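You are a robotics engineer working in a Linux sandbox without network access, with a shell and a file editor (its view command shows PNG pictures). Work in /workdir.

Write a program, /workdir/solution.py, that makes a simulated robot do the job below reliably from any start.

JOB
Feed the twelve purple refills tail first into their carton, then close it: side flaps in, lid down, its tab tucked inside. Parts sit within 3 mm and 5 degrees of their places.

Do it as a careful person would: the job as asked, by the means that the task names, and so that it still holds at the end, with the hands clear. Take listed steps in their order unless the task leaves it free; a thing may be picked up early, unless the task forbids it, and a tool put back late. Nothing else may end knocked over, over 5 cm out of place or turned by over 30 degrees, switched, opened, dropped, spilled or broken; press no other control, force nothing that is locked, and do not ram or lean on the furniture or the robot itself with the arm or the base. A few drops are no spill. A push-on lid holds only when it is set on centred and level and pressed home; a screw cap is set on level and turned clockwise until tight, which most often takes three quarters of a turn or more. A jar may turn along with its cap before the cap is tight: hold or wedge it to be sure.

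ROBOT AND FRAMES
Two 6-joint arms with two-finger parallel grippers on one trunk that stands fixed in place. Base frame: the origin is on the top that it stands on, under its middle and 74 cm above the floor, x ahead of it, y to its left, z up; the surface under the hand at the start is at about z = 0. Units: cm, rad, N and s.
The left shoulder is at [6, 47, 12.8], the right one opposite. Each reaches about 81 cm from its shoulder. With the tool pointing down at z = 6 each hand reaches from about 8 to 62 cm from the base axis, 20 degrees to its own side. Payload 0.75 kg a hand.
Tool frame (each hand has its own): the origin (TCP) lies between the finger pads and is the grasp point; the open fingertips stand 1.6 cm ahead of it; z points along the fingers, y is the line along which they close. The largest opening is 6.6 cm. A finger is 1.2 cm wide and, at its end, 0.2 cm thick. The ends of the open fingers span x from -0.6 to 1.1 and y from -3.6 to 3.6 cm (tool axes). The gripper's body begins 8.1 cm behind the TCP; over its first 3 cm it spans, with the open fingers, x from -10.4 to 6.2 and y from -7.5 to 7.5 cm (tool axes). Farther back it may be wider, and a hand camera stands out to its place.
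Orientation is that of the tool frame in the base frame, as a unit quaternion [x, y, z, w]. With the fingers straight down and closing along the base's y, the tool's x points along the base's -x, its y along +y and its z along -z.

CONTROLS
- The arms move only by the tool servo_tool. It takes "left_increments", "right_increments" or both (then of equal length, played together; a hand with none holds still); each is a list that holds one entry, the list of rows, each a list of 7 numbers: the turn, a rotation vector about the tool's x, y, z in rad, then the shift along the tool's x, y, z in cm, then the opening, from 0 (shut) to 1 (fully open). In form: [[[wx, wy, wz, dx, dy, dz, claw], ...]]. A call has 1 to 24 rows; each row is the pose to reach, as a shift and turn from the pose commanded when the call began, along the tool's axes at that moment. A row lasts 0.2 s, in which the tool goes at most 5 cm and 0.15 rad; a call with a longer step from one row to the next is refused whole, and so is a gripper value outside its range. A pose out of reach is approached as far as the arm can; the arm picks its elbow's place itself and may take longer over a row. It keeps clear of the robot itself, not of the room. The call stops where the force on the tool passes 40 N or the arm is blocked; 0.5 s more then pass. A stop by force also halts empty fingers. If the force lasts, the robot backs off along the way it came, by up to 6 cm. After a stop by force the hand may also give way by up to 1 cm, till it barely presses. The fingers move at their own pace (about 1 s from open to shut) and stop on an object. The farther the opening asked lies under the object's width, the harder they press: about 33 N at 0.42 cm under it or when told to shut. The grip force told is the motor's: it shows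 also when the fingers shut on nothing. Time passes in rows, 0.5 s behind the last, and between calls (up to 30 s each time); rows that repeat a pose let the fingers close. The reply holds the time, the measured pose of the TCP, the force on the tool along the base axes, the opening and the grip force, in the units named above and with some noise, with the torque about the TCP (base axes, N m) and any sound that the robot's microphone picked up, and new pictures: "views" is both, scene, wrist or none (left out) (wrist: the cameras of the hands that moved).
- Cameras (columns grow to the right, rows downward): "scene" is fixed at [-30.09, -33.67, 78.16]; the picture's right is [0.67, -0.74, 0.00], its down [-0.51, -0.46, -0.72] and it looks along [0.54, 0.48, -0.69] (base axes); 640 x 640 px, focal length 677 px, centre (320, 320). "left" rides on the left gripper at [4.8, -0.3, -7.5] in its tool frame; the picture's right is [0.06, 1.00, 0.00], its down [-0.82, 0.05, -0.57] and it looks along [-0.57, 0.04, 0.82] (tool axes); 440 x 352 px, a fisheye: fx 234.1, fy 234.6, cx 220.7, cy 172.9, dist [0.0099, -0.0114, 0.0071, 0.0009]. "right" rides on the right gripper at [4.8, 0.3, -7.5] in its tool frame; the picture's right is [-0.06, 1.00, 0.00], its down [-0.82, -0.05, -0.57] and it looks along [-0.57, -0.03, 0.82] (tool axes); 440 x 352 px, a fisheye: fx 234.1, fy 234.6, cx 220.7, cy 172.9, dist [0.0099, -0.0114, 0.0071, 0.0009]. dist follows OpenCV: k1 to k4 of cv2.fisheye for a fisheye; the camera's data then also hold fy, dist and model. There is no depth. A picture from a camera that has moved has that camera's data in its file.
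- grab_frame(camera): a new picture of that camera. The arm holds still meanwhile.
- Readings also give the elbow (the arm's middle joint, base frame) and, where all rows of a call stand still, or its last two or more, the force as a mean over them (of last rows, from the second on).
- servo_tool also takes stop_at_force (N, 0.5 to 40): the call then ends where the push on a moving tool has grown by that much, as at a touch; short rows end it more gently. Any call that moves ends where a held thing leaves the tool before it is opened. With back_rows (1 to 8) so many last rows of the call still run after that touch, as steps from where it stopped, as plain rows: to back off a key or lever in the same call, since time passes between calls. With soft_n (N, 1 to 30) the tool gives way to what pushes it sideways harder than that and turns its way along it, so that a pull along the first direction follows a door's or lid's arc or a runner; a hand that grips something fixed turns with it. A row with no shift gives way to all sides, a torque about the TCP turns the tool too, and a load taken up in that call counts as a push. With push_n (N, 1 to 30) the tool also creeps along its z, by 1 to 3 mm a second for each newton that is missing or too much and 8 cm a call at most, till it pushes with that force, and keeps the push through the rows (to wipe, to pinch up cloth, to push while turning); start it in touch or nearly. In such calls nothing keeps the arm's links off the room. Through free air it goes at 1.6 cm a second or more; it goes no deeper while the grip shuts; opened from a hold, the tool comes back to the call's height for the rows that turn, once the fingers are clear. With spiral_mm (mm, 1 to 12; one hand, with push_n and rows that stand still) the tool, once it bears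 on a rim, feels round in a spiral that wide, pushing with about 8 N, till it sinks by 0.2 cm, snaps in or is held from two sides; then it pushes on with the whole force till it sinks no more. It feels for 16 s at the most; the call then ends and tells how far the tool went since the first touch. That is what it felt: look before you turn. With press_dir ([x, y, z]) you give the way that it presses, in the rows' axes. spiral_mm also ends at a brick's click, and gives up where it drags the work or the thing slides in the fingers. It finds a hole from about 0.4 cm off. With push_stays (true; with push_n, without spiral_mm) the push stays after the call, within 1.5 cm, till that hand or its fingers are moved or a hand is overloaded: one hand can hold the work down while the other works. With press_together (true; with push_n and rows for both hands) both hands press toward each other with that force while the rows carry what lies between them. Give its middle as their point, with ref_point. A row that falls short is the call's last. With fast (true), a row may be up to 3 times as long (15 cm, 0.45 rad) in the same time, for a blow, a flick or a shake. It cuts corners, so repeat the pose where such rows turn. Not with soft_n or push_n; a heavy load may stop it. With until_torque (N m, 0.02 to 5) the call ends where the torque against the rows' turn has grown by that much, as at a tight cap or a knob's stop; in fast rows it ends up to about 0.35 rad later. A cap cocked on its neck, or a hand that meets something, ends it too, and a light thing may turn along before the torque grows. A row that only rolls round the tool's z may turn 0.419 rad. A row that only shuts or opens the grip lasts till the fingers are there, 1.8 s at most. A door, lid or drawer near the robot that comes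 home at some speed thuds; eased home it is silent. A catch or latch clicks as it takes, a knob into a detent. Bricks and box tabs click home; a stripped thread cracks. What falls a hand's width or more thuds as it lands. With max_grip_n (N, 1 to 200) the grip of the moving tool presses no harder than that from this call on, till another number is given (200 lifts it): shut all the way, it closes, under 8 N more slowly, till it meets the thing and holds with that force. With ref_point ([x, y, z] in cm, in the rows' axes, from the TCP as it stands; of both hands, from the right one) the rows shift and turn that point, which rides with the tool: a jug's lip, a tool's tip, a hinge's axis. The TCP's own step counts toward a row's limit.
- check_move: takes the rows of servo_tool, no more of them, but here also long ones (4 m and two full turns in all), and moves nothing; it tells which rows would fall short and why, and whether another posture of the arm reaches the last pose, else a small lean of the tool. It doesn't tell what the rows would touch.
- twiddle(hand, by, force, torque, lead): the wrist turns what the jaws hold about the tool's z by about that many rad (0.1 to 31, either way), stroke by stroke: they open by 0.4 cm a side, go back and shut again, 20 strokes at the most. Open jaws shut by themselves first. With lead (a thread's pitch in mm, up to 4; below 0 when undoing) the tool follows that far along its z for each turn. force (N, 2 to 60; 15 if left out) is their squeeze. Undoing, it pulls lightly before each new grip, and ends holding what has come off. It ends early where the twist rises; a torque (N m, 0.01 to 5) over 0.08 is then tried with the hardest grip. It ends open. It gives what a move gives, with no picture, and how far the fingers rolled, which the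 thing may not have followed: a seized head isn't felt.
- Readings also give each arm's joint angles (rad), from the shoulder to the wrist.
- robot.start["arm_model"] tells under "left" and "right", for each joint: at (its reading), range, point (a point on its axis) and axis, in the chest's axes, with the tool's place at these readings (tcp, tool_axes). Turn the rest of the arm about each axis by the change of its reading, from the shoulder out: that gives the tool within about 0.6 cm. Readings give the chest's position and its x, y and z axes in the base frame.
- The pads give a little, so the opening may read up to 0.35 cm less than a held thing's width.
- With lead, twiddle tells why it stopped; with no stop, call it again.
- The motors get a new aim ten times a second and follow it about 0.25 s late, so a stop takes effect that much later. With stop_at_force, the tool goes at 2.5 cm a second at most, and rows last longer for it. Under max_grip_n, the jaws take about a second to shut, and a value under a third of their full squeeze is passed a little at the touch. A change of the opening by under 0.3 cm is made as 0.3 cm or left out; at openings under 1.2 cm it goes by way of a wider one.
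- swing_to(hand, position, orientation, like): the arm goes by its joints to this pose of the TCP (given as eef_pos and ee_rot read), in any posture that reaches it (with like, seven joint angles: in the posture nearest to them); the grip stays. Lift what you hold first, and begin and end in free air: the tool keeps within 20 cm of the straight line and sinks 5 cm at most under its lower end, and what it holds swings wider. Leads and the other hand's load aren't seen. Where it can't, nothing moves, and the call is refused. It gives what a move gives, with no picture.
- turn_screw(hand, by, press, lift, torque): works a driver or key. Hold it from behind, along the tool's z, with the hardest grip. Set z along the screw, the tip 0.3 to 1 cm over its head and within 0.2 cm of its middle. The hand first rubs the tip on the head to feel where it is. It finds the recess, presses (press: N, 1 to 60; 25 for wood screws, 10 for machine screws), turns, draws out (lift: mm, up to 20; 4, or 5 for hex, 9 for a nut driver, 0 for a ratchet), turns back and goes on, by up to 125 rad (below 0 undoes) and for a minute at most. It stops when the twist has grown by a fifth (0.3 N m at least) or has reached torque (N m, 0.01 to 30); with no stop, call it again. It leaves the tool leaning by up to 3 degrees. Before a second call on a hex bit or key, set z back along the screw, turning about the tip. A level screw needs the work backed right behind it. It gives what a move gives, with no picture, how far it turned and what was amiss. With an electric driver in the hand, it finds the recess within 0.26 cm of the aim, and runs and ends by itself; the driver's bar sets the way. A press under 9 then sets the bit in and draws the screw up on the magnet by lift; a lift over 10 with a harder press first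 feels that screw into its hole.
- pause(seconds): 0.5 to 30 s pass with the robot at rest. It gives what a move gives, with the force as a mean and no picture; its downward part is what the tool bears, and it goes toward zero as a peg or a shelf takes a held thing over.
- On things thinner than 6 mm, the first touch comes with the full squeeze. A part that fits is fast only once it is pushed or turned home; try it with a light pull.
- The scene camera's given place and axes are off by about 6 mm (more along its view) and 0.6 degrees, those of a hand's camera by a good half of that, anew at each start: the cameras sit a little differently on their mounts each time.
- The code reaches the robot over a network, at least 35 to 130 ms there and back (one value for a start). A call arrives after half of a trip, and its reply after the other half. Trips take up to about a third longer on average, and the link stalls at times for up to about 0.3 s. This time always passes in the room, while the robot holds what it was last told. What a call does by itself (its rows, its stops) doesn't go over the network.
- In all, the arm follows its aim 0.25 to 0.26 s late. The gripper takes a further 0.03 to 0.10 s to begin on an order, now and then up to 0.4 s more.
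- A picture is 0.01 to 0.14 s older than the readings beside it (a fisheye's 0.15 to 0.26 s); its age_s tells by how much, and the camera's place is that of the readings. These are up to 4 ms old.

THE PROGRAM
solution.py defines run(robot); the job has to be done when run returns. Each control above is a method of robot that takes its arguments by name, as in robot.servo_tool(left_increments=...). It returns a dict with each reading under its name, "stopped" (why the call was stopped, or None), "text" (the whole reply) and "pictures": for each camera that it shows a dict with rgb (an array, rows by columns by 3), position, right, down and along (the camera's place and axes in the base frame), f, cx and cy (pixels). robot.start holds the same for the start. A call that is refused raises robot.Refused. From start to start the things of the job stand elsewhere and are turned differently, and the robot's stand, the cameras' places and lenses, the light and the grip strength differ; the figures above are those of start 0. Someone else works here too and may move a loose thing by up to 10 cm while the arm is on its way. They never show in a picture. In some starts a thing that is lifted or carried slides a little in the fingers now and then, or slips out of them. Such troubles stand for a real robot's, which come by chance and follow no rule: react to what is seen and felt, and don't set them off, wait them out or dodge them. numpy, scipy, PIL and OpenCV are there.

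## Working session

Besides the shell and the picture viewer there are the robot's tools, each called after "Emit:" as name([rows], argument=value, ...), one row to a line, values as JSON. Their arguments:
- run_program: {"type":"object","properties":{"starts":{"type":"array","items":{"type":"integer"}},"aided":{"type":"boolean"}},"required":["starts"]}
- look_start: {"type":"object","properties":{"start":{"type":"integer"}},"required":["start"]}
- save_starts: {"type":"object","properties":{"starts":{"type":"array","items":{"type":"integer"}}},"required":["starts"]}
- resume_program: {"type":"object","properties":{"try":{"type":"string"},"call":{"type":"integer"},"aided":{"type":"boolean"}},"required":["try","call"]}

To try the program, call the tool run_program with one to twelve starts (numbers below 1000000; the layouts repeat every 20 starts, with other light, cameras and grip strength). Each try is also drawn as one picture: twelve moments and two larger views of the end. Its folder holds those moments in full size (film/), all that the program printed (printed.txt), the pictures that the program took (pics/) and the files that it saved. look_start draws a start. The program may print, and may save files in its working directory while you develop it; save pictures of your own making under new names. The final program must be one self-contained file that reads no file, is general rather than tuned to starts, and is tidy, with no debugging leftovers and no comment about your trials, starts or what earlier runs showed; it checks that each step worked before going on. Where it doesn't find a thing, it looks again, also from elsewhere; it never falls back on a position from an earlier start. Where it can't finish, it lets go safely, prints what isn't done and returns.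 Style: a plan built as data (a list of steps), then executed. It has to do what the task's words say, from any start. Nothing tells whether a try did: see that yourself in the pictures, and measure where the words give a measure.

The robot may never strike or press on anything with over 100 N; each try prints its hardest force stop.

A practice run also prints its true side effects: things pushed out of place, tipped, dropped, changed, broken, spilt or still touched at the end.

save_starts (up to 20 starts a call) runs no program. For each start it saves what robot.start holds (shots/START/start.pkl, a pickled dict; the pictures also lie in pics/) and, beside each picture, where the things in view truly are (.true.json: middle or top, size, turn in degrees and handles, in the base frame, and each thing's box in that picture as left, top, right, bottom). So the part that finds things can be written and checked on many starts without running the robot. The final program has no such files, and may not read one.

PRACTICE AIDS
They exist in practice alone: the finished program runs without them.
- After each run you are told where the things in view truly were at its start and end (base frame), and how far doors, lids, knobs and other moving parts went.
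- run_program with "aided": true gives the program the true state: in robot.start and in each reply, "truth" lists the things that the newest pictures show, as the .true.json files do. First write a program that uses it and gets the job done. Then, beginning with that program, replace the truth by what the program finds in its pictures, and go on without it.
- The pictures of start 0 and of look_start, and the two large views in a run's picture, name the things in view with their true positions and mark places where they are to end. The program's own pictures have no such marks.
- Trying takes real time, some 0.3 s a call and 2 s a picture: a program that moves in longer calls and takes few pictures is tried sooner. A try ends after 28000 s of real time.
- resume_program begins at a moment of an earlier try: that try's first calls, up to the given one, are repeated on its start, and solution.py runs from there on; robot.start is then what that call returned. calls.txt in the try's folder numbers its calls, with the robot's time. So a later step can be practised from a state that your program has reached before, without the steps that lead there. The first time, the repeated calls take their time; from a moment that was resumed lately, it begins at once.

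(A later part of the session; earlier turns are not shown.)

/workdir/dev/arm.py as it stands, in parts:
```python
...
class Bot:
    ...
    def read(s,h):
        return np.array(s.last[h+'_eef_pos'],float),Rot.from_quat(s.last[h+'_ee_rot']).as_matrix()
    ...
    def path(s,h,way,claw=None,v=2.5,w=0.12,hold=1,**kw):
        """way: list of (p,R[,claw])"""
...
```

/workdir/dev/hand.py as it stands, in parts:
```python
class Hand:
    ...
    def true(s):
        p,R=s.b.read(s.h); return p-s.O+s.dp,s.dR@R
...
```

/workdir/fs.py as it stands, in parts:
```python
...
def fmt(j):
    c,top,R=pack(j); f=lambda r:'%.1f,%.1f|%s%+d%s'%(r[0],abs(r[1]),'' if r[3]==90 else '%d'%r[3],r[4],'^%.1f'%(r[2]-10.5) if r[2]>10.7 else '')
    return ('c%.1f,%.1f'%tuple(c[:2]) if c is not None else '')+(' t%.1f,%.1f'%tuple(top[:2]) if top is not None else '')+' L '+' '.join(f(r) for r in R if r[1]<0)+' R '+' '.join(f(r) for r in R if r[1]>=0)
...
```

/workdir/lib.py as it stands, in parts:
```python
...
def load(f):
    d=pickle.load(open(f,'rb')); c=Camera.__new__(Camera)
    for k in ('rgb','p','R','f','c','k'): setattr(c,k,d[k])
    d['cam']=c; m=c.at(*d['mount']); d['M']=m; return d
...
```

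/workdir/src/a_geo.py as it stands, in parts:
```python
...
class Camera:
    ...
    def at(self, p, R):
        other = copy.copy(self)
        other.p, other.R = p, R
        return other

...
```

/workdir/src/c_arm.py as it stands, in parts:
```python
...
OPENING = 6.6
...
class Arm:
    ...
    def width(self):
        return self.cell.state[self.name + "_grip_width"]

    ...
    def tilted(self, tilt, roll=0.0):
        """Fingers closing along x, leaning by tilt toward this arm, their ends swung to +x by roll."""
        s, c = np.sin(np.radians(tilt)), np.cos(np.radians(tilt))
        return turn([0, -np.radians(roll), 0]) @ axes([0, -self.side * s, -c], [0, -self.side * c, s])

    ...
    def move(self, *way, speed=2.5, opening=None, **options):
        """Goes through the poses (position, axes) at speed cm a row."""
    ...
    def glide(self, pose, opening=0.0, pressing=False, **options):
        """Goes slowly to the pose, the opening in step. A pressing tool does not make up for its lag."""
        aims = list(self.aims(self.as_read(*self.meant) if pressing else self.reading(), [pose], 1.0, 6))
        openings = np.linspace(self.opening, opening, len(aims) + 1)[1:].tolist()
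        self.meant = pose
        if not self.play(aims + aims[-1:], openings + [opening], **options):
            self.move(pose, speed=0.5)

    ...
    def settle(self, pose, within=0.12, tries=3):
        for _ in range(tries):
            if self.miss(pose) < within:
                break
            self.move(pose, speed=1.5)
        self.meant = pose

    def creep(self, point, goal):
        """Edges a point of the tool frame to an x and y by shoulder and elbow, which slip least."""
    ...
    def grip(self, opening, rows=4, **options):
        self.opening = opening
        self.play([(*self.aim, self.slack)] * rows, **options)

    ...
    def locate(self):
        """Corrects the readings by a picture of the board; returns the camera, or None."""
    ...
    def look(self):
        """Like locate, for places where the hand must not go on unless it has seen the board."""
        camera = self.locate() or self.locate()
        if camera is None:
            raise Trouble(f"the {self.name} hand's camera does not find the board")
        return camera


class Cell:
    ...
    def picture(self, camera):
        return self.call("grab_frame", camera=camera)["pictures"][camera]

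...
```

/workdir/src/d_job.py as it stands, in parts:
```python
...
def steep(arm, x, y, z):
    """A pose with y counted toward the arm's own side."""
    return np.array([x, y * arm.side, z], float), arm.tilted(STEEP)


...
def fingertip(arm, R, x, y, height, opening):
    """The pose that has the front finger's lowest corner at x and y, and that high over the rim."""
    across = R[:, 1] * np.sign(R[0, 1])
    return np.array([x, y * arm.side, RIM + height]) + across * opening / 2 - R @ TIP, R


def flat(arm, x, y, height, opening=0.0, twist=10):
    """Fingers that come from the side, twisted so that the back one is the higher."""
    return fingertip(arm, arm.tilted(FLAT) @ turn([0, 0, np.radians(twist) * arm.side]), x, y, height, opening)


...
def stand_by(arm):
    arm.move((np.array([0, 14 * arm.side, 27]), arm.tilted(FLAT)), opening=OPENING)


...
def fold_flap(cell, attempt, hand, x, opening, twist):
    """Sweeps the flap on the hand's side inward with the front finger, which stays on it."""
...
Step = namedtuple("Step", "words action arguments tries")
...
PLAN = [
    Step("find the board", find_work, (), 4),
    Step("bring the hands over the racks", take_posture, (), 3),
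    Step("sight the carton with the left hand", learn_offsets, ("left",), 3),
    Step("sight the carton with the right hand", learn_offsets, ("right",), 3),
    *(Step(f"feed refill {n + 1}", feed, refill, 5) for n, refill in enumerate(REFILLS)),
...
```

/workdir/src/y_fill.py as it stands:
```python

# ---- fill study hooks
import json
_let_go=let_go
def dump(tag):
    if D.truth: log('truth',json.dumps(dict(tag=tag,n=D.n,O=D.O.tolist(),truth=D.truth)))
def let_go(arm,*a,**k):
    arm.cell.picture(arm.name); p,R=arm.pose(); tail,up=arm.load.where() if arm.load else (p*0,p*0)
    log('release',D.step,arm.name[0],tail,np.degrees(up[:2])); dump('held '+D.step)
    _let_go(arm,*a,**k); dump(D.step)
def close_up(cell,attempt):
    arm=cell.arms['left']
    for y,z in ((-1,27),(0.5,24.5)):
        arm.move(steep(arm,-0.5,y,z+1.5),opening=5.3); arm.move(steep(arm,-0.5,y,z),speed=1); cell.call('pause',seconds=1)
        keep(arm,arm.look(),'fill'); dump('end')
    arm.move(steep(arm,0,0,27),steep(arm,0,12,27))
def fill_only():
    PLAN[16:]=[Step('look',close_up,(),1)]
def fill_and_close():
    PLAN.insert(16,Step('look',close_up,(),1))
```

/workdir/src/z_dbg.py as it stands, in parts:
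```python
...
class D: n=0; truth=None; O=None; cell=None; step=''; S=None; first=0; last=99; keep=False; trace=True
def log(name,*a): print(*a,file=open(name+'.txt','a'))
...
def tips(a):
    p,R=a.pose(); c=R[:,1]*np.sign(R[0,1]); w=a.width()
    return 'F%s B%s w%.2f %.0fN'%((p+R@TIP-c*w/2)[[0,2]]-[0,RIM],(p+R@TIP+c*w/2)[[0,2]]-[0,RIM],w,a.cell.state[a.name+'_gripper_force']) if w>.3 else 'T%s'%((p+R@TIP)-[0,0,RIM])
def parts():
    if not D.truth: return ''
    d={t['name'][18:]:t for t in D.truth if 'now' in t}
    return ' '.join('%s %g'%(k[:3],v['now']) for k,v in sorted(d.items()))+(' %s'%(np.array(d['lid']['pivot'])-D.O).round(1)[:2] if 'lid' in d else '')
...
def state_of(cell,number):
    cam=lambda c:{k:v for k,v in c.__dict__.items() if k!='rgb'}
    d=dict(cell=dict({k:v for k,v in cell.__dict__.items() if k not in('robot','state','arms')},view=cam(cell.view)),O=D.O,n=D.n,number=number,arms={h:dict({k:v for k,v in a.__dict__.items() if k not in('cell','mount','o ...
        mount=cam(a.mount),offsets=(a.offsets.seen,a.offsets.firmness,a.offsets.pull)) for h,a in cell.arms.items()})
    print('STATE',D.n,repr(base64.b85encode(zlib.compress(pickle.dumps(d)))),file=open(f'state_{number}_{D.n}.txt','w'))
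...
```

```bash
cd /workdir; for f in e37 e38 e39 e40; do echo "#### $f"; cat src/$f.py; done; cat fu.py; ls runs | tail -20; ls runs/059_start1021*
```

```text
#### e37
TWIST=1.0; SIDE=1.25
def _pose(self, tail, lean=0.0):
    R = turn([0,0,-np.radians(TWIST)]) @ turn([0, np.radians(lean), 0]) @ axes([0, 0, 1], [0, 1, 0]) @ axes(self.up, self.arm.tilted(STEEP)[1]).T
    return np.asarray(tail, float) - R @ self.tail, R
Load.pose=_pose
def lower(load, x, y, height):
    arm = load.arm; lean=1.9 if x>1.2 else 2.3
    mouth, low, out = load.where()[0][0], max(x - 0.45, -2.0), np.sign(y)
    middle = mouth + (low - mouth) * (0.5 if low < mouth else 0.3)
    arm.move(load.pose([mouth, 0.9 * out, 17]), load.pose([middle, 1.05 * out, 14], 0.5),
             load.pose([low, 1.1 * out, 9], 1.3), load.pose([low, 1.1 * out, height + 0.9], lean), speed=0.8)
    arm.locate()
    load.bring([max(x - 0.3, -2.0), 1.1 * out, height], [0.25, 0.2, 0.3], 3, 0.4, lean)
    arm.locate()
    arm.creep(load.tail, [x, SIDE*out])
def tipat(arm): p,R=arm.pose(); return p+R@TIP
def note(arm,tag):
    cam=arm.camera(); dump(tag); log('comb',D.n,tag,tipat(arm),arm.cell.state[arm.name+'_wrist_force'])
def top(arm,tag):
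    arm.move(steep(arm,0,0,26.5),opening=5.3); arm.cell.call('pause',seconds=1); keep(arm,arm.look(),tag); dump(tag)
def comb(cell,attempt,hand,x0,x1,x2,depth):
    arm=cell.arms[hand]; at=lambda x,h: fingertip(arm,arm.tilted(STEEP),x,-1.25,h,0)
    top(arm,'before')
    arm.move(at(x0-.4,2.5),opening=0); arm.move(at(x0-.2,0.6),speed=.6); arm.locate()
    arm.settle(at(x0,0.0),0.1,4); note(arm,'above')
    arm.glide(at(x0,-0.6-depth),pressing=True); note(arm,'down')
    for x in ((x0+x1)/2,x1,x2): arm.glide(at(x,-0.6-depth),pressing=True); note(arm,'x%.1f'%x)
    cell.call('pause',seconds=1)
    arm.glide(at(x2,0.3),pressing=True); note(arm,'up')
    arm.move(at(x2,2.5),speed=1); top(arm,'after'); arm.move(steep(arm,0,12,27))
TAILS=[1.52,1.38,1.04,.89,.40,.25,-.25,-.40,-.90,-1.05,-1.52,-1.67]
PLAN[4:16]=[Step(f"feed refill {n + 1}", feed, (("left","right")[n%2], float(np.clip(x-.5,-1.3,-.2)), x, (6.2,6.2,5.4,5.4)[n] if n<4 else 5.1), 3) for n,x in enumerate(TAILS)]
def put_back(arm): pass
PLAN[16:]=[Step("comb",comb,("left",1.45,0.15,0.55,0.4),1)]
#### e38
def peek(cell,attempt):
    arm=cell.arms['left']; view_from_above(arm); dump('peek'); 
    arm.move(steep(arm,-3,0,26.5)); arm.cell.picture('left'); dump('peek'); arm.move(steep(arm,0,12,28))
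_glide2=Arm.glide
def glide(self,*a,**k):
    _glide2(self,*a,**k)
    if 'comb' not in D.step:
        self.cell.picture(self.name); dump(self.name[0]+' '+sys._getframe(1).f_code.co_name)
Arm.glide=glide; D.trace=False
_ff=fold_flap
def fold_flap(cell,attempt,hand,*a):
    _ff(cell,attempt,hand,*a); cell.picture(hand); dump('flap '+hand)
PLAN[16:]=[Step("comb",comb,("left",1.35,0.5,0.7,0.4),1),
    Step("fold in the right flap", fold_flap, ("right", -0.9, 0.0, 10), 3),
    Step("fold in the left flap", fold_flap, ("left", -0.6, OPENING, 16), 3),
    Step("bring the lid down", lower_lid, (), 1),Step('peek',peek,(),1),
    Step("tuck in the tab", tuck_tab, (), 3)]
#### e39
def rock(cell,attempt,sign):
    L,R=cell.arms.values()
    stand_by(R); R.look()
    at=lambda x: (np.array([x,-2.6,16.8]),R.tilted(FLAT))
    R.move((np.array([0,-7,17.5]),R.tilted(FLAT))); R.locate(); R.move(at(0),speed=.7); R.locate(); R.settle(at(0),.1,4)
    L.move(steep(L,0,0,26.5),opening=5.3); L.look(); dump('start')
    for s in sign:
        R.meant=at(0)
        for d in np.arange(0.6,1.75,0.1):
            R.creep(np.zeros(3),[s*d,-2.6]); cell.call('pause',seconds=.7); cell.picture('left'); 
            T=[t for t in D.truth if t['name'].endswith('refill carton')]
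            dump('%.2f %.0fN %s'%(R.pose()[0][0],cell.state['right_wrist_force'][0],T and T[0].get('tilt')))
        R.move(at(0),speed=.1); cell.picture('left'); dump('back')
PLAN[16:]=[Step("comb",comb,("left",1.35,0.5,0.7,0.4),1),Step('rock',rock,((1,-1),),1)]
#### e40
exec(open('/workdir/src/e35.py').read()) if False else None
GRASP=19.2; TWIST=0.0; SIDE=1.22; STAG=0.09
DEPTH=20.55-GRASP
def _pose(self, tail, lean=0.0):
    R = turn([0,0,-np.radians(TWIST)]) @ turn([0, np.radians(lean), 0]) @ axes([0, 0, 1], [0, 1, 0]) @ axes(self.up, self.arm.tilted(STEEP)[1]).T
    return np.asarray(tail, float) - R @ self.tail, R
Load.pose=_pose
def creep(self, load, goal, lean, within):
    used=[0,2,5]
    for i in range(16):
        tail,up = load.where()
        gap = np.r_[goal - tail[:2], 15*(np.radians(lean)-up[0])]
        log('creep',D.step,i,gap)
        if (abs(gap) < within).all():
            break
        J = self.jacobian(self.joints())[:, used]
        motion = self.cell.axes.T @ (J[:3] + np.cross(J[3:].T, self.reading()[1] @ load.tail).T)
        change = np.linalg.solve(np.vstack([motion[:2], 15*(self.cell.axes.T @ J[3:])[1]]), gap)
        change = np.where(abs(change) > [0.0007,0.001,0.002], np.clip(change, -np.array([.003,.003,.008]), [.003,.003,.008]), 0)
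        if not change.any(): break
        slack = self.slack.copy()
        slack[used] = np.where(change, DEAD_BAND[used] * np.sign(change), slack[used])
        step = J @ (change + 0.3 * (slack - self.slack)[used])
        self.play([(self.aim[0] + step[:3], turn(step[3:]) @ self.aim[1], slack)] * 2)
def lower(load, x, y, corner):
    arm = load.arm; height=corner-LENGTH+DEPTH; lean=1.6 if x>1.1 else 0.1
    mouth, low, out = load.where()[0][0], max(x - 0.45, -1.8), np.sign(y)
    middle = mouth + (low - mouth) * (0.5 if low < mouth else 0.3)
    arm.move(load.pose([mouth, 0.9 * out, 17]), load.pose([middle, 1.0 * out, 14]),
             load.pose([low, 1.05 * out, 8]), load.pose([low, 1.05 * out, height + 0.9], lean), speed=0.8)
    arm.locate()
    load.bring([low, 1.1 * out, height], [0.25, 0.2, 0.15], 3, 0.4, lean)
    arm.locate()
    creep(arm,load, [max(x - 0.25, -1.8), SIDE*out], lean, [.15,.1,.08])
    creep(arm,load, [x, SIDE*out], lean, [.05,.08,.08])
def _lg(arm, tight):
    arm.load = None
    arm.grip(0.8)
    p, R = arm.pose()
    arm.move((p + [0, 0, 2.5], R), speed=1)
    arm.move(steep(arm, 0, 0, 26), opening=5.3)
    arm.locate()
    arm.move(steep(arm, 0, 12, 27))
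_let_go=_lg
_lg2=let_go
def let_go(arm,tight):
    _lg2(arm,False)
    if any(t['name']=='purple ink refill' and t['tilt']>93 and abs(t['centre'][1]-D.O[1])<4 for t in D.truth): raise KeyboardInterrupt
_run2=run
def run(robot):
    try: _run2(robot)
    except KeyboardInterrupt: print('toppled forward at',D.step)
X=lambda n:[1.3,.85,.3,-.33,-.97,-1.6][n//2]+STAG*(1-2*(n%2))
PLAN[4:16]=[Step(f"feed refill {n + 1}", feed, (("left","right")[n%2], max(-1.8,min(-0.2,X(n)-0.7)), X(n), [21,20.2,19.8,19.8,19.8,20.3][n//2]), 1) for n in range(12)]
def put_back(arm): pass
fill_only()
# one line per refill: where it was held, how it landed, and at which stage standing ones toppled
import sys,json,numpy as np
from fs import pack,fmt
for d in sys.argv[1:]:
    print(d[5:]); up=0; line=''; rel={l.split()[2]:l.split(' ',3)[3].strip() for l in open(d+'/release.txt')}
    J=list(map(json.loads,open(d+'/truth.txt')))
    for j in J:
        c,top,R=pack(j); H=[r for r in R if r[2]>11]; S=sorted([r for r in R if r[2]<=11],key=lambda r:r[0]); tag=j['tag'].replace('feed refill ','')
        if tag=='end': break
        pat=''.join('U' if r[3]==90 else 'f' if r[3]>90 else '\\' if r[3]==89 else 'b' for r in S)
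        if tag.isdigit():
            r=S[0]; print('  %2s'%tag,rel.get(tag,''),line,'-> %.1f,%+.1f'%r[:2],pat); line=''
        else:
            line+=' '+tag[0]+':'+pat[:3]
            if tag.startswith('held') and H: line+=' [%.1f,%+.1f t%.1f,%.1f]'%(*H[0][:2],*top[:2])
    print('  END',fmt(J[-1]))
050_start3013
051_start3013
052_start1021
052_start1384
052_start3013
053_start1021
053_start3013
054_start1021
054_start3013
055_start1021
056_start1021
057_start1021
057_start1384
057_start3013
058_start1021
058_start1384
058_start3013
059_start1021
059_start1626
059_start3013
0493_l_fill.pkl
0497_l_fill.pkl
calls.txt
carry.txt
creep.txt
film
film.png
held.txt
locate.txt
log.txt
pics
printed.txt
release.txt
solution.py
state_16_489.txt
state_4_27.txt
truth.txt
```

```bash
cd /workdir; python3 - <<'E'
import json
J=json.load(open('shots/0/pics/000_scene.true.json')) if __import__('os').path.exists('shots/0/pics/000_scene.true.json') else None
import glob
print(glob.glob('shots/0/*'),glob.glob('shots/0/pics/*')[:8])
E
cat fs.py; grep -il "twist\|zig" src/e*.py; cat src/e35.py | head -50
```

```text
['shots/0/start.pkl', 'shots/0/pics'] ['shots/0/pics/000_scene.png', 'shots/0/pics/000_left.json', 'shots/0/pics/000_left.png', 'shots/0/pics/000_scene.json', 'shots/0/pics/000_scene.true.json', 'shots/0/pics/000_right.true.json', 'shots/0/pics/000_right.png', 'shots/0/pics/000_left.true.json']
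import sys,json,numpy as np
def pack(j):
    O=np.array(j['O']); T=j['truth']; c=None; top=None
    for t in T:
        if t['name'].endswith('refill carton'): c=np.array(t['centre'])-O
        if t['name'].endswith('lid'): top=np.array(t['pivot'])-O-[2.1,0,0]
    R=[(*(np.array(t['centre'])-O),t['tilt'],(t['yaw']+360)%360-180) for t in T if t['name']=='purple ink refill' and abs(t['centre'][1]-O[1])<4]
    return c,top,sorted(R,key=lambda r:(r[1]>0,-r[0]))
def fmt(j):
    c,top,R=pack(j); f=lambda r:'%.1f,%.1f|%s%+d%s'%(r[0],abs(r[1]),'' if r[3]==90 else '%d'%r[3],r[4],'^%.1f'%(r[2]-10.5) if r[2]>10.7 else '')
    return ('c%.1f,%.1f'%tuple(c[:2]) if c is not None else '')+(' t%.1f,%.1f'%tuple(top[:2]) if top is not None else '')+' L '+' '.join(f(r) for r in R if r[1]<0)+' R '+' '.join(f(r) for r in R if r[1]>=0)
if __name__=='__main__':
    mode=sys.argv[1]
    for d in sys.argv[2:]:
        J=[json.loads(l) for l in open(d+'/truth.txt')]; print(d[5:])
        if mode=='end': print(' ',fmt([j for j in J if j['tag']=='end'][-1]))
        else:
            rel={' '.join(l.split()[:3]):l.split(' ',3)[3].strip() for l in (open(d+'/release.txt') if __import__('os').path.exists(d+'/release.txt') else [])}
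            for j in J:
                if j['tag'].startswith('held'):
                    if mode=='held': print('   held',rel.get(j['tag'][5:]),[('%.1f,%.1f,%.1f|%d%+d'%r) for r in pack(j)[2] if r[2]>11])
                else: print(' ',j['tag'].replace('feed refill ',''),fmt(j))
src/e15.py
src/e22.py
src/e35.py
src/e36.py
src/e37.py
src/e40.py
src/e41.py
LEAN=0.1; TWIST=2.0; SIDE=1.2; STAG=0.11
def _pose(self, tail, lean=0.0):
    R = turn([0,0,-np.radians(TWIST)]) @ turn([0, np.radians(lean), 0]) @ axes([0, 0, 1], [0, 1, 0]) @ axes(self.up, self.arm.tilted(STEEP)[1]).T
    return np.asarray(tail, float) - R @ self.tail, R
Load.pose=_pose
def creep(self, load, goal, lean, within):
    used=[0,2,5]
    for i in range(16):
        tail,up = load.where()
        gap = np.r_[goal - tail[:2], 15*(np.radians(lean)-up[0])]
        log('creep',D.step,i,gap)
        if (abs(gap) < within).all():
            break
        J = self.jacobian(self.joints())[:, used]
        motion = self.cell.axes.T @ (J[:3] + np.cross(J[3:].T, self.reading()[1] @ load.tail).T)
        change = np.linalg.solve(np.vstack([motion[:2], 15*(self.cell.axes.T @ J[3:])[1]]), gap)
        change = np.where(abs(change) > [0.0007,0.001,0.002], np.clip(change, -np.array([.003,.003,.008]), [.003,.003,.008]), 0)
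        if not change.any(): break
        slack = self.slack.copy()
        slack[used] = np.where(change, DEAD_BAND[used] * np.sign(change), slack[used])
        step = J @ (change + 0.3 * (slack - self.slack)[used])
        self.play([(self.aim[0] + step[:3], turn(step[3:]) @ self.aim[1], slack)] * 2)
def lower(load, x, y, height):
    arm = load.arm
    mouth, low, out = load.where()[0][0], max(x - 0.45, -1.95), np.sign(y)
    middle = mouth + (low - mouth) * (0.5 if low < mouth else 0.3)
    arm.move(load.pose([mouth, 0.9 * out, 17]), load.pose([middle, 1.0 * out, 14]),
             load.pose([low, 1.05 * out, 8]), load.pose([low, 1.05 * out, height + 0.9], LEAN), speed=0.8)
    arm.locate()
    load.bring([low, 1.1 * out, height], [0.25, 0.2, 0.3], 3, 0.4, LEAN)
    arm.locate()
    creep(arm,load, [max(x - 0.25, -1.95), SIDE*out], LEAN, [.15,.1,.05])
    creep(arm,load, [x, SIDE*out], LEAN, [.05,.08,.05])
_lg=let_go
def let_go(arm,tight):
    _lg(arm,False)
    if any(t['name']=='purple ink refill' and t['tilt']>92 and abs(t['centre'][1]-D.O[1])<4 for t in D.truth): raise KeyboardInterrupt
_run2=run
def run(robot):
    try: _run2(robot)
    except KeyboardInterrupt: print('toppled forward at',D.step)
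X=lambda n:1.73-0.69*(n//2)+STAG*(1-2*(n%2))
PLAN[4:16]=[Step(f"feed refill {n + 1}", feed, (("left","right")[n%2], max(-1.95,min(-0.2,X(n)-0.6)), X(n), 5.6 if n<4 else 5.1), 1) for n in range(12)]
def put_back(arm): pass
fill_only()
```

```bash
cd /workdir; python3 fs.py end runs/05[0-9]* 2>&1 | head -60
```

```text
050_start3013
Traceback (most recent call last):
  File "/workdir/fs.py", line 16, in <module>
    if mode=='end': print(' ',fmt([j for j in J if j['tag']=='end'][-1]))
                                  ~~~~~~~~~~~~~~~~~~~~~~~~~~~~~~~~~^^^^
IndexError: list index out of range
```

```bash
cd /workdir; python3 - <<'E'
import json,glob
from fs import *
J=json.load(open('shots/0/pics/000_scene.true.json'))
T=J if isinstance(J,list) else J.get('things',J)
seen=set()
for t in T:
    if t['name'] not in seen: seen.add(t['name']); print(t)
for d in sorted(glob.glob('runs/05*')):
    try:
        J=[json.loads(l) for l in open(d+'/truth.txt')]
        print(d[5:],J[-1]['tag'],fmt(J[-1]))
    except Exception as e: print(d,e)
E
```

```text
{'name': 'purple ink refill', 'centre': [14.8, 14.0, 10.3], 'size': [18.0, 2.7, 0.4], 'yaw': 180.0, 'tilt': 90, 'foot_top_z': [1.3, 19.3], 'box': [277, 294, 295, 374]}
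{'name': 'purple ink carton tuck tab', 'centre': [23.4, 0.5, 24.1], 'handles': [[23.6, 0.5, 24.6]], 'moves': 'turns', 'axis': [0.0, -1.0, 0.0], 'pivot': [23.2, 0.5, 23.5], 'now': 12.0, 'shut_open': [100.0, 0.0], 'box': [393, 271, 430, 298]}
{'name': 'purple ink carton lid', 'centre': [22.0, 0.5, 21.7], 'handles': [[23.1, 0.5, 23.3]], 'moves': 'turns', 'axis': [0.0, 1.0, 0.0], 'pivot': [20.9, 0.5, 20.1], 'now': 122.0, 'shut_open': [0.0, 150.0], 'box': [379, 279, 428, 330]}
{'name': 'purple ink carton right flap', 'centre': [19.0, -2.7, 21.0], 'handles': [[18.8, -3.1, 21.7]], 'moves': 'turns', 'axis': [1.0, 0.0, 0.0], 'pivot': [18.8, -2.2, 20.1], 'now': 118.0, 'shut_open': [0.0, 140.0]}
{'name': 'purple ink carton left flap', 'centre': [19.0, 3.6, 21.1], 'handles': [[18.8, 3.9, 21.7]], 'moves': 'turns', 'axis': [-1.0, 0.0, 0.0], 'pivot': [18.8, 3.2, 20.1], 'now': 112.0, 'shut_open': [0.0, 140.0], 'box': [358, 296, 380, 325]}
050_start3013 feed refill 7  t-0.1,-0.1 L 1.3,0.9|85-1 -0.3,1.3|+0 -1.4,1.3|-163 -1.9,1.3|-161 R 1.1,1.0|84-9 -1.2,1.2|-104 -1.9,1.2|-23
runs/051_start3013 [Errno 2] No such file or directory: 'runs/051_start3013/truth.txt'
052_start1021 feed refill 1  t-0.1,-0.1 L -0.2,1.2|103-180 R 
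052_start1384 feed refill 4  t-0.0,0.0 L 2.1,1.3|+178 1.3,1.0|-6 R 1.8,1.3|+179 0.4,1.3|94+179
052_start3013 feed refill 1  t-0.1,-0.1 L -0.3,1.3|103+179 R 
053_start1021 end c0.0,0.1 t-0.0,0.1 L 1.2,1.1|86-1 0.7,1.2|85+0 0.0,1.2|83-1 -0.6,1.1|83+4 R 1.6,1.3|87+2 1.0,1.3|86-3 0.4,1.2|84-2 -0.2,1.1|83-5 -0.9,1.0|83-6
runs/053_start3013 [Errno 2] No such file or directory: 'runs/053_start3013/truth.txt'
054_start1021 after  t-0.1,0.1 L 1.9,1.0|+167 0.6,1.2|93+177 0.1,0.7|93+179 -0.6,1.2|92-180 -1.2,1.1|91+178 -1.7,1.2|91-180 R 1.6,1.3|+168 0.5,1.3|93+179 -0.3,1.3|93-180 -0.8,1.3|92+179 -1.4,1.3|91+179 -2.0,1.3|+172
054_start3013 after  t-0.1,0.1 L 1.8,1.2|89-6 0.7,1.1|+3 -0.1,1.2|91-179 -0.6,1.2|-175 -1.2,1.2|+173 -1.8,1.2|-178 R 1.7,1.3|88-2 1.2,1.3|88+3 0.0,1.3|91-177 -0.5,1.3|-178 -1.3,1.3|-170 -2.0,1.3|-175
055_start1021 r press_lid c0.0,0.0 t-0.0,0.0 L 1.2,1.3|89-7 0.7,1.0|88-7 0.0,1.3|88-1 -0.8,1.3|89-1 R 0.5,1.3|88-1 -0.1,1.1|88-7
056_start1021 back  t-1.0,0.1 L 0.4,0.9|97+174 -0.2,1.1|97+176 -0.7,0.7|96-176 -1.4,1.1|95+177 -1.9,1.0|94+177 -2.4,1.1|93+176 R 0.1,1.4|97+179 -0.4,1.4|96+179 -1.1,1.4|95+178 -1.6,1.4|94+177 -2.1,1.4|93+176 -2.6,1.4|92+175
057_start1021 end  t-0.1,0.0 L 1.9,1.3|88-1 1.4,1.3|87-2 0.9,1.3|87-1 0.4,1.2|86+0 -0.2,1.1|85+3 -0.8,1.1|85+3 R 1.7,1.2|88-1 1.2,1.2|87-2 0.7,1.2|86-2 0.2,1.2|85-3 -0.5,1.2|85-4 -1.9,1.3|+176
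057_start1384 end  t-0.0,0.0 L 1.9,1.3|89-3 1.4,1.1|88-4 0.9,1.1|88+1 0.3,1.2|87-1 -0.4,1.2|87-1 -0.9,1.2|87+2 R 1.7,1.3|88+1 1.2,1.2|88-2 0.6,1.2|87-4 0.0,1.2|87-1 -0.7,1.2|87+0 -1.2,1.3|86-2
057_start3013 end  t-0.1,0.1 L 1.9,1.2|89-3 1.4,1.2|88-1 0.9,1.2|87+0 0.4,0.9|87+1 -0.3,1.2|87+0 -0.9,1.1|87+3 R 1.7,1.3|89+0 1.2,1.3|88+0 0.7,1.3|87+0 0.0,1.2|87+1 -0.6,1.3|87+1 -1.8,1.3|+179
058_start1021 feed refill 1  t-0.1,-0.1 L -0.3,1.3|102-180 R 
058_start1384 feed refill 1  t-0.1,-0.1 L -0.2,1.3|103-180 R 
058_start3013 feed refill 1  t-0.1,-0.1 L -0.3,1.2|103-180 R 
059_start1021 end  t-0.1,0.0 L 1.9,1.2|-2 1.3,1.2|-4 0.7,1.0|-1 -0.1,1.1|+177 -0.7,1.1|-177 -1.3,1.2|-1 R 1.7,1.2|-16 1.1,1.3|+0 0.4,1.0|-1 -0.3,1.3|+178 -1.0,1.3|-175 -1.8,1.3|+179
059_start1626 feed refill 1  t-0.0,-0.1 L -0.2,1.0|102+174 R 
059_start3013 feed refill 9  t-0.0,-0.1 L 2.0,1.2|89-3 1.4,1.3|88+0 0.9,1.3|88+2 0.2,1.3|87+2 -1.0,1.3|+0 R 1.7,1.0|89+1 1.2,1.2|88-3 0.5,0.9|88-2 -0.1,1.0|87-5
```

```bash
cd /workdir; cat tv.py; ls runs/057_start1384/*.pkl runs/059_start1021/*.pkl; python3 tv.py runs/057_start1384/*fill.pkl runs/059_start1021/*fill.pkl
```

```text
exec(open('lib.py').read())
ims=[]
for f in sys.argv[1:]:
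    d=load(f); c=d['cam']; im=ortho(c,[0,0,19.5],[0,-1,0],[-1,0,0],(-3,3),(-2.8,2.8),.0125).astype(float)
    im=(255*np.clip(im/np.percentile(im,97),0,1)**.7).astype(np.uint8)
    for x in range(-2,3): r=int((2.8-x)/.0125); cv2.line(im,(0,r),(12,r),(255,255,0),1)
    ims.append(label(im,f[5:-4]))
grid(ims,min(4,len(ims)))
runs/057_start1384/0464_l_fill.pkl
runs/057_start1384/0468_l_fill.pkl
runs/059_start1021/0493_l_fill.pkl
runs/059_start1021/0497_l_fill.pkl
```

View /workdir/v/a.png

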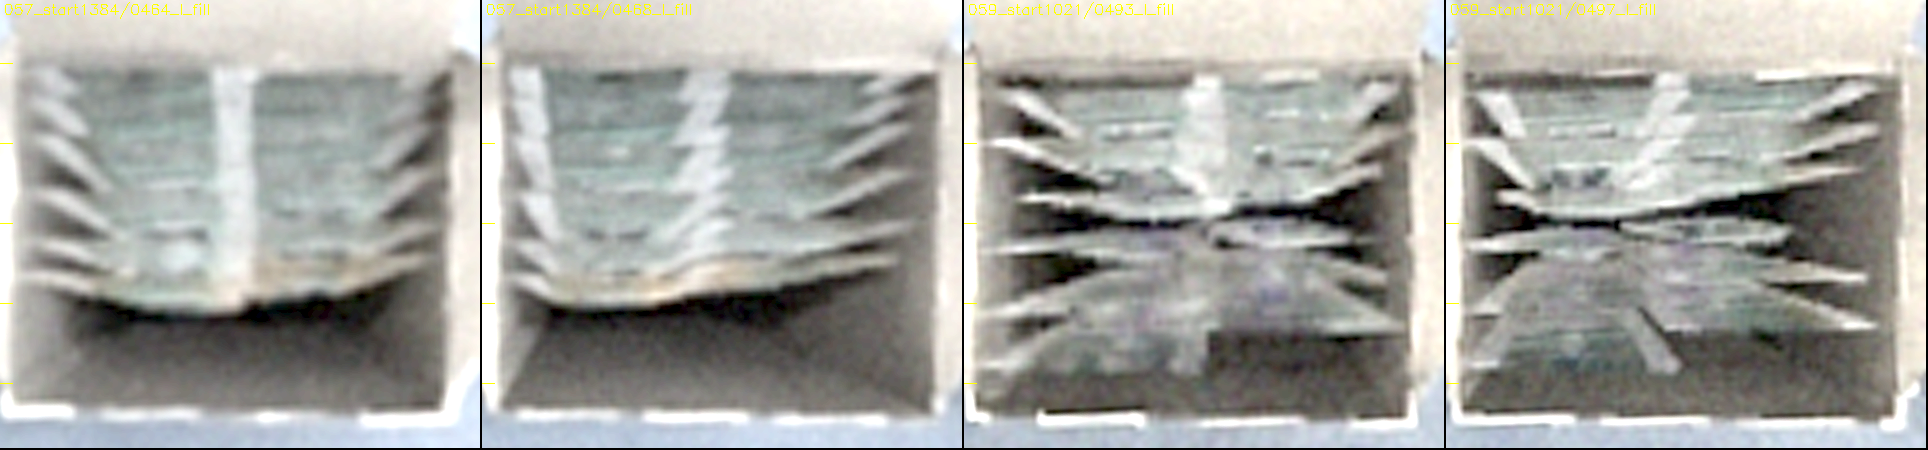

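View /workdir/start0/pics/000_scene.png

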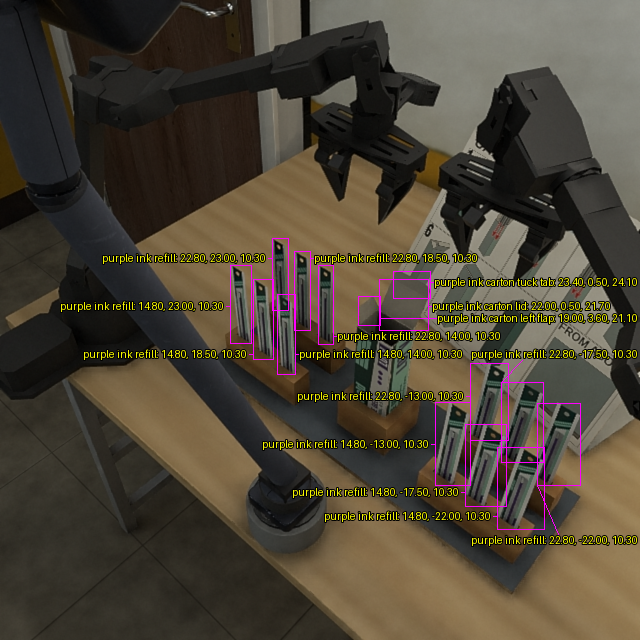

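```bash
cd /workdir; grep -rl "0\.98\|1\.63" --include=*.txt --include=*.json runs/00[0-9]* start0 shots/0 2>/dev/null | head; cat start0/pics/000_scene.json | head -c 1500; echo; ls start0 start0/pics; python3 - <<'E'
import json,glob
names={}
for f in glob.glob('/workdir/shots/*/pics/*.true.json')+glob.glob('/workdir/runs/059_start1021/pics/*.true.json'):
    J=json.load(open(f))
    for t in (J if isinstance(J,list) else J.get('things',[])): names.setdefault(t['name'],(f,t))
for k,v in names.items(): print(k,v)
E
```

```text
runs/003_start0/printed.txt
runs/003_start0/pics/014_left.json
runs/004_start0/printed.txt
runs/004_start0/pics/130_left.json
runs/004_start0/pics/127_left.json
runs/004_start0/pics/085_left.json
runs/004_start0/pics/137_left.json
runs/004_start0/pics/091_left.json
runs/004_start0/pics/140_left.json
runs/004_start0/pics/062_left.json
{"position": [-30.09, -33.67, 78.16], "right": [0.6691, -0.7431, 0.0], "down": [-0.5144, -0.4631, -0.7218], "along": [0.5364, 0.483, -0.6921], "f": 676.7, "cx": 320.0, "cy": 320.0, "age_s": 0.091}
start0:
pics

start0/pics:
000_left.json
000_left.png
000_right.json
000_right.png
000_scene.json
000_scene.png
purple ink refill ('/workdir/shots/3/pics/000_scene.true.json', {'name': 'purple ink refill', 'centre': [14.8, 14.0, 10.3], 'size': [18.0, 2.7, 0.4], 'yaw': 180.0, 'tilt': 90, 'foot_top_z': [1.3, 19.3], 'box': [238, 375, 251, 443]})
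purple ink carton tuck tab ('/workdir/shots/3/pics/000_scene.true.json', {'name': 'purple ink carton tuck tab', 'centre': [23.4, 0.5, 24.1], 'handles': [[23.6, 0.5, 24.6]], 'moves': 'turns', 'axis': [0.0, -1.0, 0.0], 'pivot': [23.2, 0.5, 23.5], 'now': 12.0, 'shut_open': [100.0, 0.0], 'box': [254, 300, 276, 316]})
purple ink carton right flap ('/workdir/shots/3/pics/000_scene.true.json', {'name': 'purple ink carton right flap', 'centre': [19.0, -2.7, 21.0], 'handles': [[18.8, -3.1, 21.7]], 'moves': 'turns', 'axis': [1.0, 0.0, 0.0], 'pivot': [18.8, -2.2, 20.1], 'now': 118.0, 'shut_open': [0.0, 140.0], 'box': [285, 316, 301, 334]})
purple ink carton lid ('/workdir/shots/3/pics/000_scene.true.json', {'name': 'purple ink carton lid', 'centre': [22.0, 0.5, 21.7], 'handles': [[23.1, 0.5, 23.3]], 'moves': 'turns', 'axis': [0.0, 1.0, 0.0], 'pivot': [20.9, 0.5, 20.1], 'now': 122.0, 'shut_open': [0.0, 150.0], 'box': [255, 306, 285, 336]})
purple ink carton left flap ('/workdir/shots/3/pics/000_scene.true.json', {'name': 'purple ink carton left flap', 'centre': [19.0, 3.6, 21.1], 'handles': [[18.8, 3.9, 21.7]], 'moves': 'turns', 'axis': [-1.0, 0.0, 0.0], 'pivot': [18.8, 3.2, 20.1], 'now': 112.0, 'shut_open': [0.0, 140.0], 'box': [263, 330, 280, 345]})
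purple ink refill carton ('/workdir/shots/7/pics/000_scene.true.json', {'name': 'purple ink refill carton', 'centre': [18.8, -4.5, 10.7], 'size': [5.4, 4.7, 18.8], 'yaw': -90.0, 'tilt': 0, 'foot_top_z': [1.3, 20.1], 'box': [314, 339, 365, 434]})
```

View /workdir/runs/059_start1021/film.png

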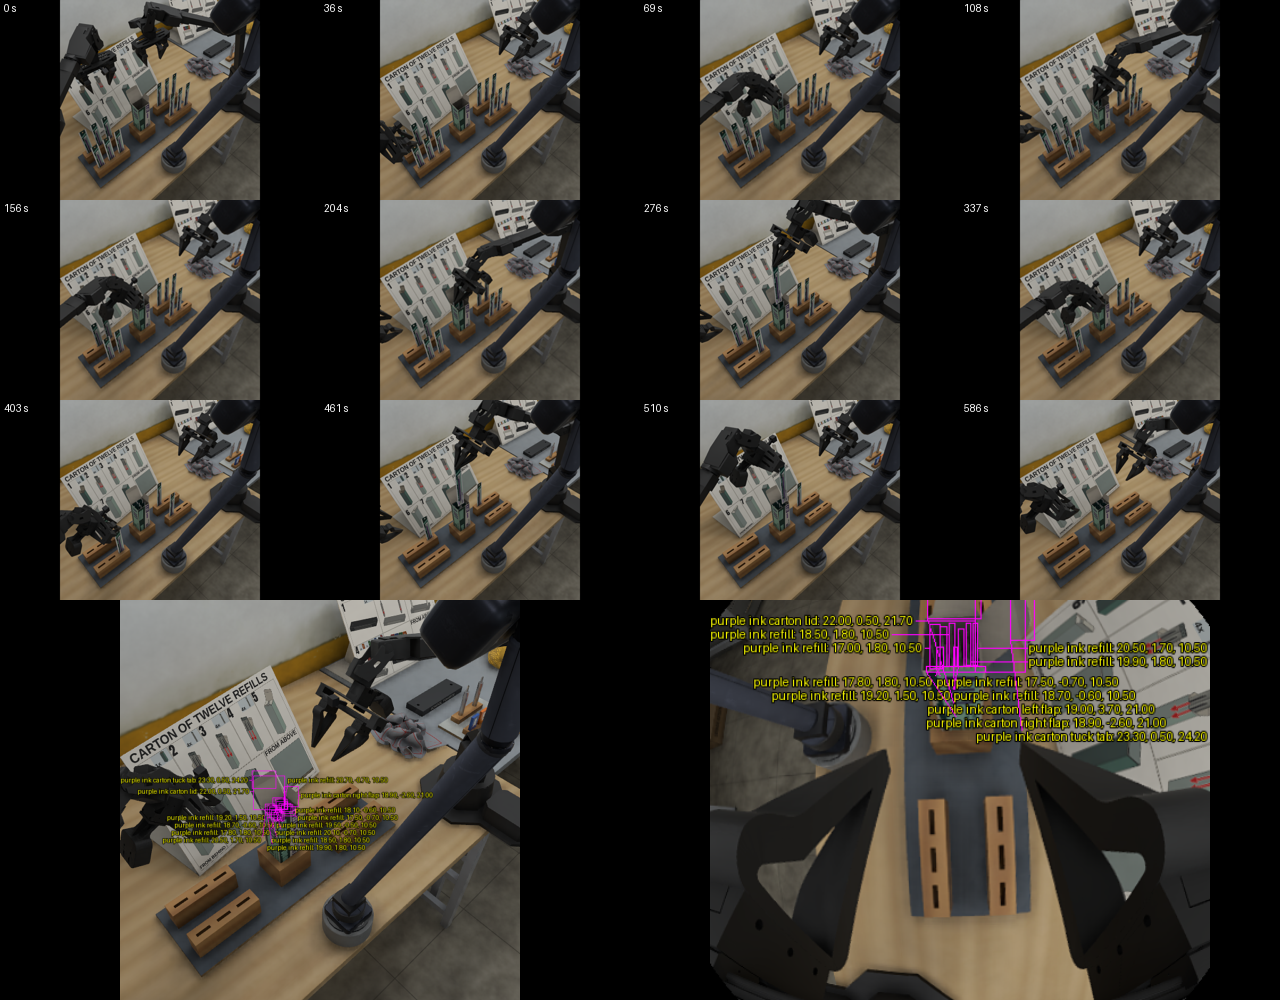

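```bash
cd /workdir; ls -lt v | head -40; ls dev pics | head -30; grep -l "1\.63\|0\.326\|0\.652" *.py dev/* 2>/dev/null
```

```text
total 146256
-rw-r--r-- 1 agent agent    835920 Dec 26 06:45 a.png
-rw-r--r-- 1 agent agent      1058 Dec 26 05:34 frames.pkl
-rw-r--r-- 1 agent agent 111629354 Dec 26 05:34 rect.pkl
-rw-r--r-- 1 agent agent   1715882 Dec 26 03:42 b.png
-rw-r--r-- 1 agent agent  35573054 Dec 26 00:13 sheet.pkl
dev:
arm.py
base.py
e1.py
e2.py
e3.py
e4.py
e6.py
fit.py
hand.py

pics:
solution.py
dev/fit.py
```

```bash
cd /workdir; grep -ln "sheet" *.py; python3 - <<'E'
import pickle,numpy as np
d=pickle.load(open('v/sheet.pkl','rb'))
print(type(d), len(d) if hasattr(d,'__len__') else '')
try:
    print([ (type(x),getattr(x,'shape',None)) for x in (d[:3] if isinstance(d,(list,tuple)) else list(d.values())[:3])])
except Exception as e: print(e)
E
tail -n 30 $(grep -ln "sheet" *.py | tail -1); tail -n 25 $(grep -ln "rect.pkl" *.py | tail -1)
```

```text
t1.py
t14.py
t15.py
t41.py
<class 'list'> 9
[(<class 'numpy.ndarray'>, (1550, 850, 3)), (<class 'numpy.ndarray'>, (1550, 850, 3)), (<class 'numpy.ndarray'>, (1550, 850, 3))]
        X=np.round(u0+k*(ys-ym))[:,None]+d; Y=np.broadcast_to(ys[:,None],X.shape); V=g[Y.astype(int),X.astype(int)]
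        def res(q):
            s=(X-q[0]-q[1]*(Y-ym))/q[2]; A=np.stack([1+0*s,erf(s/1.414),np.exp(-s*s/2/q[3]**2)],-1).reshape(-1,3)
            return A@np.linalg.lstsq(A,V.ravel(),rcond=None)[0]-V.ravel()
        q=least_squares(res,[u0,k,2.6,1.1],bounds=([0,-1,2.2,1],[2e3,1,3.2,2.5])).x; u0,k=q[:2]
    return u0,k,ym
def shift(i,j,box):
    a,b=gray(i).astype(np.float32),gray(j).astype(np.float32); x0,y0,x1,y1=box
    r=cv2.matchTemplate(b,a[y0:y1,x0:x1],cv2.TM_CCOEFF_NORMED); y,x=np.unravel_index(r.argmax(),r.shape); return np.array([x-x0,y-y0])
P4=dict(left=((403,680),(441,1160)),fr=((563,960),(583,1190)),br=((605,650),(656,1110)),s1=((433,510),(444,655)),s2=((500,520),(511,670)),div=((461,450),(477,665)),ol=((396,440),(403,560)))
P3=dict(left=((423,800),(460,1150)),fr=((583,1040),(600,1200)),br=((619,760),(665,1150)),s1=((463,610),(479,770)),s2=((529,615),(546,780)),div=((490,545),(513,785)),ol=((423,540),(437,670)))
out=[]
for ref,others,P,box,yr in((3,(3,4,5),P4,(380,360,640,900),680),(1,(0,1,2),P3,(400,460,660,1000),790)):
    for j in others:
        s=shift(ref,j,box); g=gray(j); im=ims[j].copy(); U={}
        for n,(a,b) in P.items():
            u,k,ym=fit(g,np.array(a)+s,np.array(b)+s); U[n]=(u,k,ym)
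            cv2.line(im,(int(u+k*(a[1]+s[1]-ym)),int(a[1]+s[1])),(int(u+k*(b[1]+s[1]-ym)),int(b[1]+s[1])),(255,255,0),1)
        # common vanishing point from the carton's edges
        y=yr+s[1]; uu={n:u+k*(y-ym) for n,(u,k,ym) in U.items()}
        kk=np.polyfit([uu[n] for n in U],[U[n][1] for n in U],1,w=[abs(P[n][1][1]-P[n][0][1])**1.5 for n in U])
        uu={n:u+np.polyval(kk,uu[n])*(y-ym) for n,(u,k,ym) in U.items()}
        sx=(uu['br']-uu['fr'])/4.6; sy=(uu['fr']-uu['left'])/5.32; mid=(uu['fr']+uu['left'])/2
        print(j,{n:float(round(v[1],3)) for n,v in U.items()},'sx %.1f sy %.1f'%(sx,sy),'x stripes %.2f div %.2f'%(((uu['s1']+uu['s2'])/2-mid)/sx-2.3,(uu['div']-mid)/sx-2.3),'y %.2f'%((uu['s2']-uu['s1'])/2/sy),'outer %.2f'%((uu['div']-uu['ol'])/sy))
        out.append(im[300:1300,340:720])
grid(out,6)
for ref,j,rows,x0,x1 in ((3,3,(730,820),425,570),(1,1,(810,900),465,600)):
    im=ims[j].astype(float); red=im[...,0]-im[...,1]; k=.087 if j==3 else .118
    xs=np.arange(x0,x1,1.); pr=np.mean([map_coordinates(red,[0*xs+y,xs+k*(y-(680 if j==3 else 790))],order=1) for y in range(*rows)],0)
    print(j,' '.join('%d:%d'%(x,v) for x,v in zip(xs[::2],pr[::2]) if v>10))
```

```bash
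cd /workdir; ./st.sh 059_start1021 16; cat > src/y_ob.py <<'E'

# ---- closure study hooks
D.trace=False
def packline():
    T=[(*(np.array(t['centre'])-D.O),t['tilt']) for t in D.truth if t['name']=='purple ink refill']
    S=sorted([r for r in T if abs(r[1])<4],key=lambda r:r[0])
    return ''.join('U' if r[3]==90 else 'f' if r[3]>90 else '\\' if r[3]==89 else 'b' for r in S)
def ob(arm,tag,cams=None):
    T={}
    for c in cams or (arm.name,):
        arm.cell.picture(c)
        for t in D.truth: T[t['name'],tuple(t['centre'])]=t
    D.truth=list(T.values()); dump(tag)
    log('ob',D.n,tag,tips(arm),'|',parts(),packline(),'f',np.array(arm.cell.state[arm.name+'_wrist_force']).round(0))
def edge(arm,x,y,h,opening=0.0,roll=0,tilt=70): return fingertip(arm,arm.tilted(tilt,roll),x,y,h,opening)
E
cat > src/e42.py <<'E'
def crease(cell,attempt):
    R=cell.arms['right']
    fold_flap(cell,0,'right',-0.3,0.0,10); R.glide(flat(R,-0.3,1.3,0.1),pressing=True); ob(R,'creased')
    R.glide(flat(R,-0.3,1.6,2.2),pressing=True); ob(R,'lifted'); stand_by(R)
def clamp(cell,attempt):
    R=cell.arms['right']; L=cell.arms['left']
    pose=(np.array([0,-1.3,16.3]),R.tilted(70))
    R.move((np.array([0,-9,21]),pose[1]),(np.array([0,-6,17.3]),pose[1])); R.locate(); R.move(pose,speed=.7); R.locate(); R.settle(pose,.1,4); R.creep(np.zeros(3),pose[0][:2])
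    L.move(steep(L,0,0,27),opening=5.3); L.look(); ob(L,'open '+str(R.pose()[0]))
    R.grip(4.2,10,max_grip_n=5); ob(L,'clamped %s %.2f %.1fN'%(R.pose()[0],R.width(),cell.state['right_gripper_force']))
def flaps(cell,attempt):
    L=cell.arms['left']; state_of(cell,18)
    fold_flap(cell,0,'left',-0.6,OPENING,16); at=lambda y,h:edge(L,-0.6,y,h,OPENING,14,69)
    L.glide(at(1.3,0.1),OPENING,pressing=True); ob(L,'creased')
    L.glide(at(1.3,2.2),OPENING,pressing=True); ob(L,'lifted')
    L.move(at(-1.9,2.0),speed=.6); L.locate(); L.settle(at(-1.9,1.8)); ob(L,'over')
    for h in (1.3,.9,.45): L.glide(at(-1.9,h),OPENING,pressing=True); ob(L,'both %.1f'%h)
    state_of(cell,19)
PLAN[16:]=[Step('crease',crease,(),1),Step('clamp',clamp,(),1),Step('flaps',flaps,(),1)]
E
./mk.sh a_geo.py b_board.py c_arm.py d_job.py z_dbg.py s_state.py y_fill.py y_ob.py e42.py; python3 -c "import ast;ast.parse(open('solution.py').read())"
```

```text
/workdir/runs/059_start1021/state_16_489.txt
```

Emit:
resume_program(try="059_start1021", call=489, aided=true)

```text
start 1021: the program ran to its end; ended at 618 s after 35 calls; force stops 0; side effects: none; picture: runs/060_start1021/film.png
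truly, at the start (base frame, cm): purple ink refill middle [14.8, 14.0, 10.3], turned 180.0 degrees; purple ink refill middle [22.8, 14.0, 10.3], turned 180.0 degrees; purple ink refill middle [14.8, 18.5, 10.3], turned 180.0 degrees; purple ink refill middle [22.8, 18.5, 10.3], turned 180.0 degrees; purple ink refill middle [14.8, 23.0, 10.3], turned 180.0 degrees; purple ink refill middle [22.8, 23.0, 10.3], turned 180.0 degrees; purple ink refill middle [14.8, -13.0, 10.3], turned 180.0 degrees; purple ink refill middle [22.8, -13.0, 10.3], turned 180.0 degrees; purple ink refill middle [14.8, -17.5, 10.3], turned 180.0 degrees; purple ink refill middle [22.8, -17.5, 10.3], turned 180.0 degrees; purple ink refill middle [14.8, -22.0, 10.3], turned 180.0 degrees; purple ink refill middle [22.8, -22.0, 10.3], turned 180.0 degrees; purple ink carton tuck tab middle [23.4, 0.5, 24.1], turned to 12.0 degrees (shut 100.0, open 0.0); purple ink carton lid middle [22.0, 0.5, 21.7], turned to 122.0 degrees (shut 0.0, open 150.0); purple ink carton left flap middle [19.0, 3.6, 21.1], turned to 112.0 degrees (shut 0.0, open 140.0); purple ink carton right flap middle [19.0, -2.7, 21.0], turned to 118.0 degrees (shut 0.0, open 140.0)
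truly, at the end (base frame, cm): purple ink refill middle [18.1, -0.6, 10.5], turned -180.0 degrees; purple ink refill middle [17.5, -0.7, 10.5], turned -179.0 degrees; purple ink refill middle [19.5, -0.5, 10.5], turned 180.0 degrees; purple ink refill middle [18.7, -0.6, 10.5], turned -175.0 degrees; purple ink refill middle [20.7, -0.7, 10.5], turned -178.0 degrees; purple ink refill middle [20.1, -0.7, 10.5], turned 178.0 degrees; purple ink refill middle [17.8, 1.8, 10.5], turned -178.0 degrees; purple ink refill middle [17.0, 1.8, 10.5], turned -180.0 degrees; purple ink refill middle [19.2, 1.5, 10.5], turned 180.0 degrees; purple ink refill middle [18.5, 1.8, 10.5], turned 180.0 degrees; purple ink refill middle [20.5, 1.7, 10.5], turned -179.0 degrees; purple ink refill middle [19.9, 1.8, 10.5], turned -179.0 degrees; purple ink carton left flap middle [19.0, 3.7, 21.0], turned to 116.5 degrees (shut 0.0, open 140.0); purple ink carton tuck tab middle [22.2, 0.5, 24.7], turned to 12.0 degrees (shut 100.0, open 0.0); purple ink carton right flap middle [18.9, -1.4, 20.9], turned to 46.8 degrees (shut 0.0, open 140.0); purple ink carton lid middle [21.5, 0.5, 22.0], turned to 105.6 degrees (shut 0.0, open 150.0)
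truly, parts that move: purple ink carton tuck tab turns from 100 (shut) to 0 (open) degrees: 12 at the start, 12 to 12 on the way, 12 at the end; purple ink carton lid turns from 0 (shut) to 150 (open) degrees: 122 at the start, 105.6 to 122.5 on the way, 105.6 at the end; purple ink carton left flap turns from 0 (shut) to 140 (open) degrees: 112 at the start, 112 to 116.5 on the way, 116.5 at the end; purple ink carton right flap turns from 0 (shut) to 140 (open) degrees: 118 at the start, 8.1 to 118.1 on the way, 46.8 at the end
clamp: the left hand's camera does not find the board
Not done: clamp; flaps
lef 116.5 lid 120.4 rig 46.3 tuc 12 [2. 0.]
```

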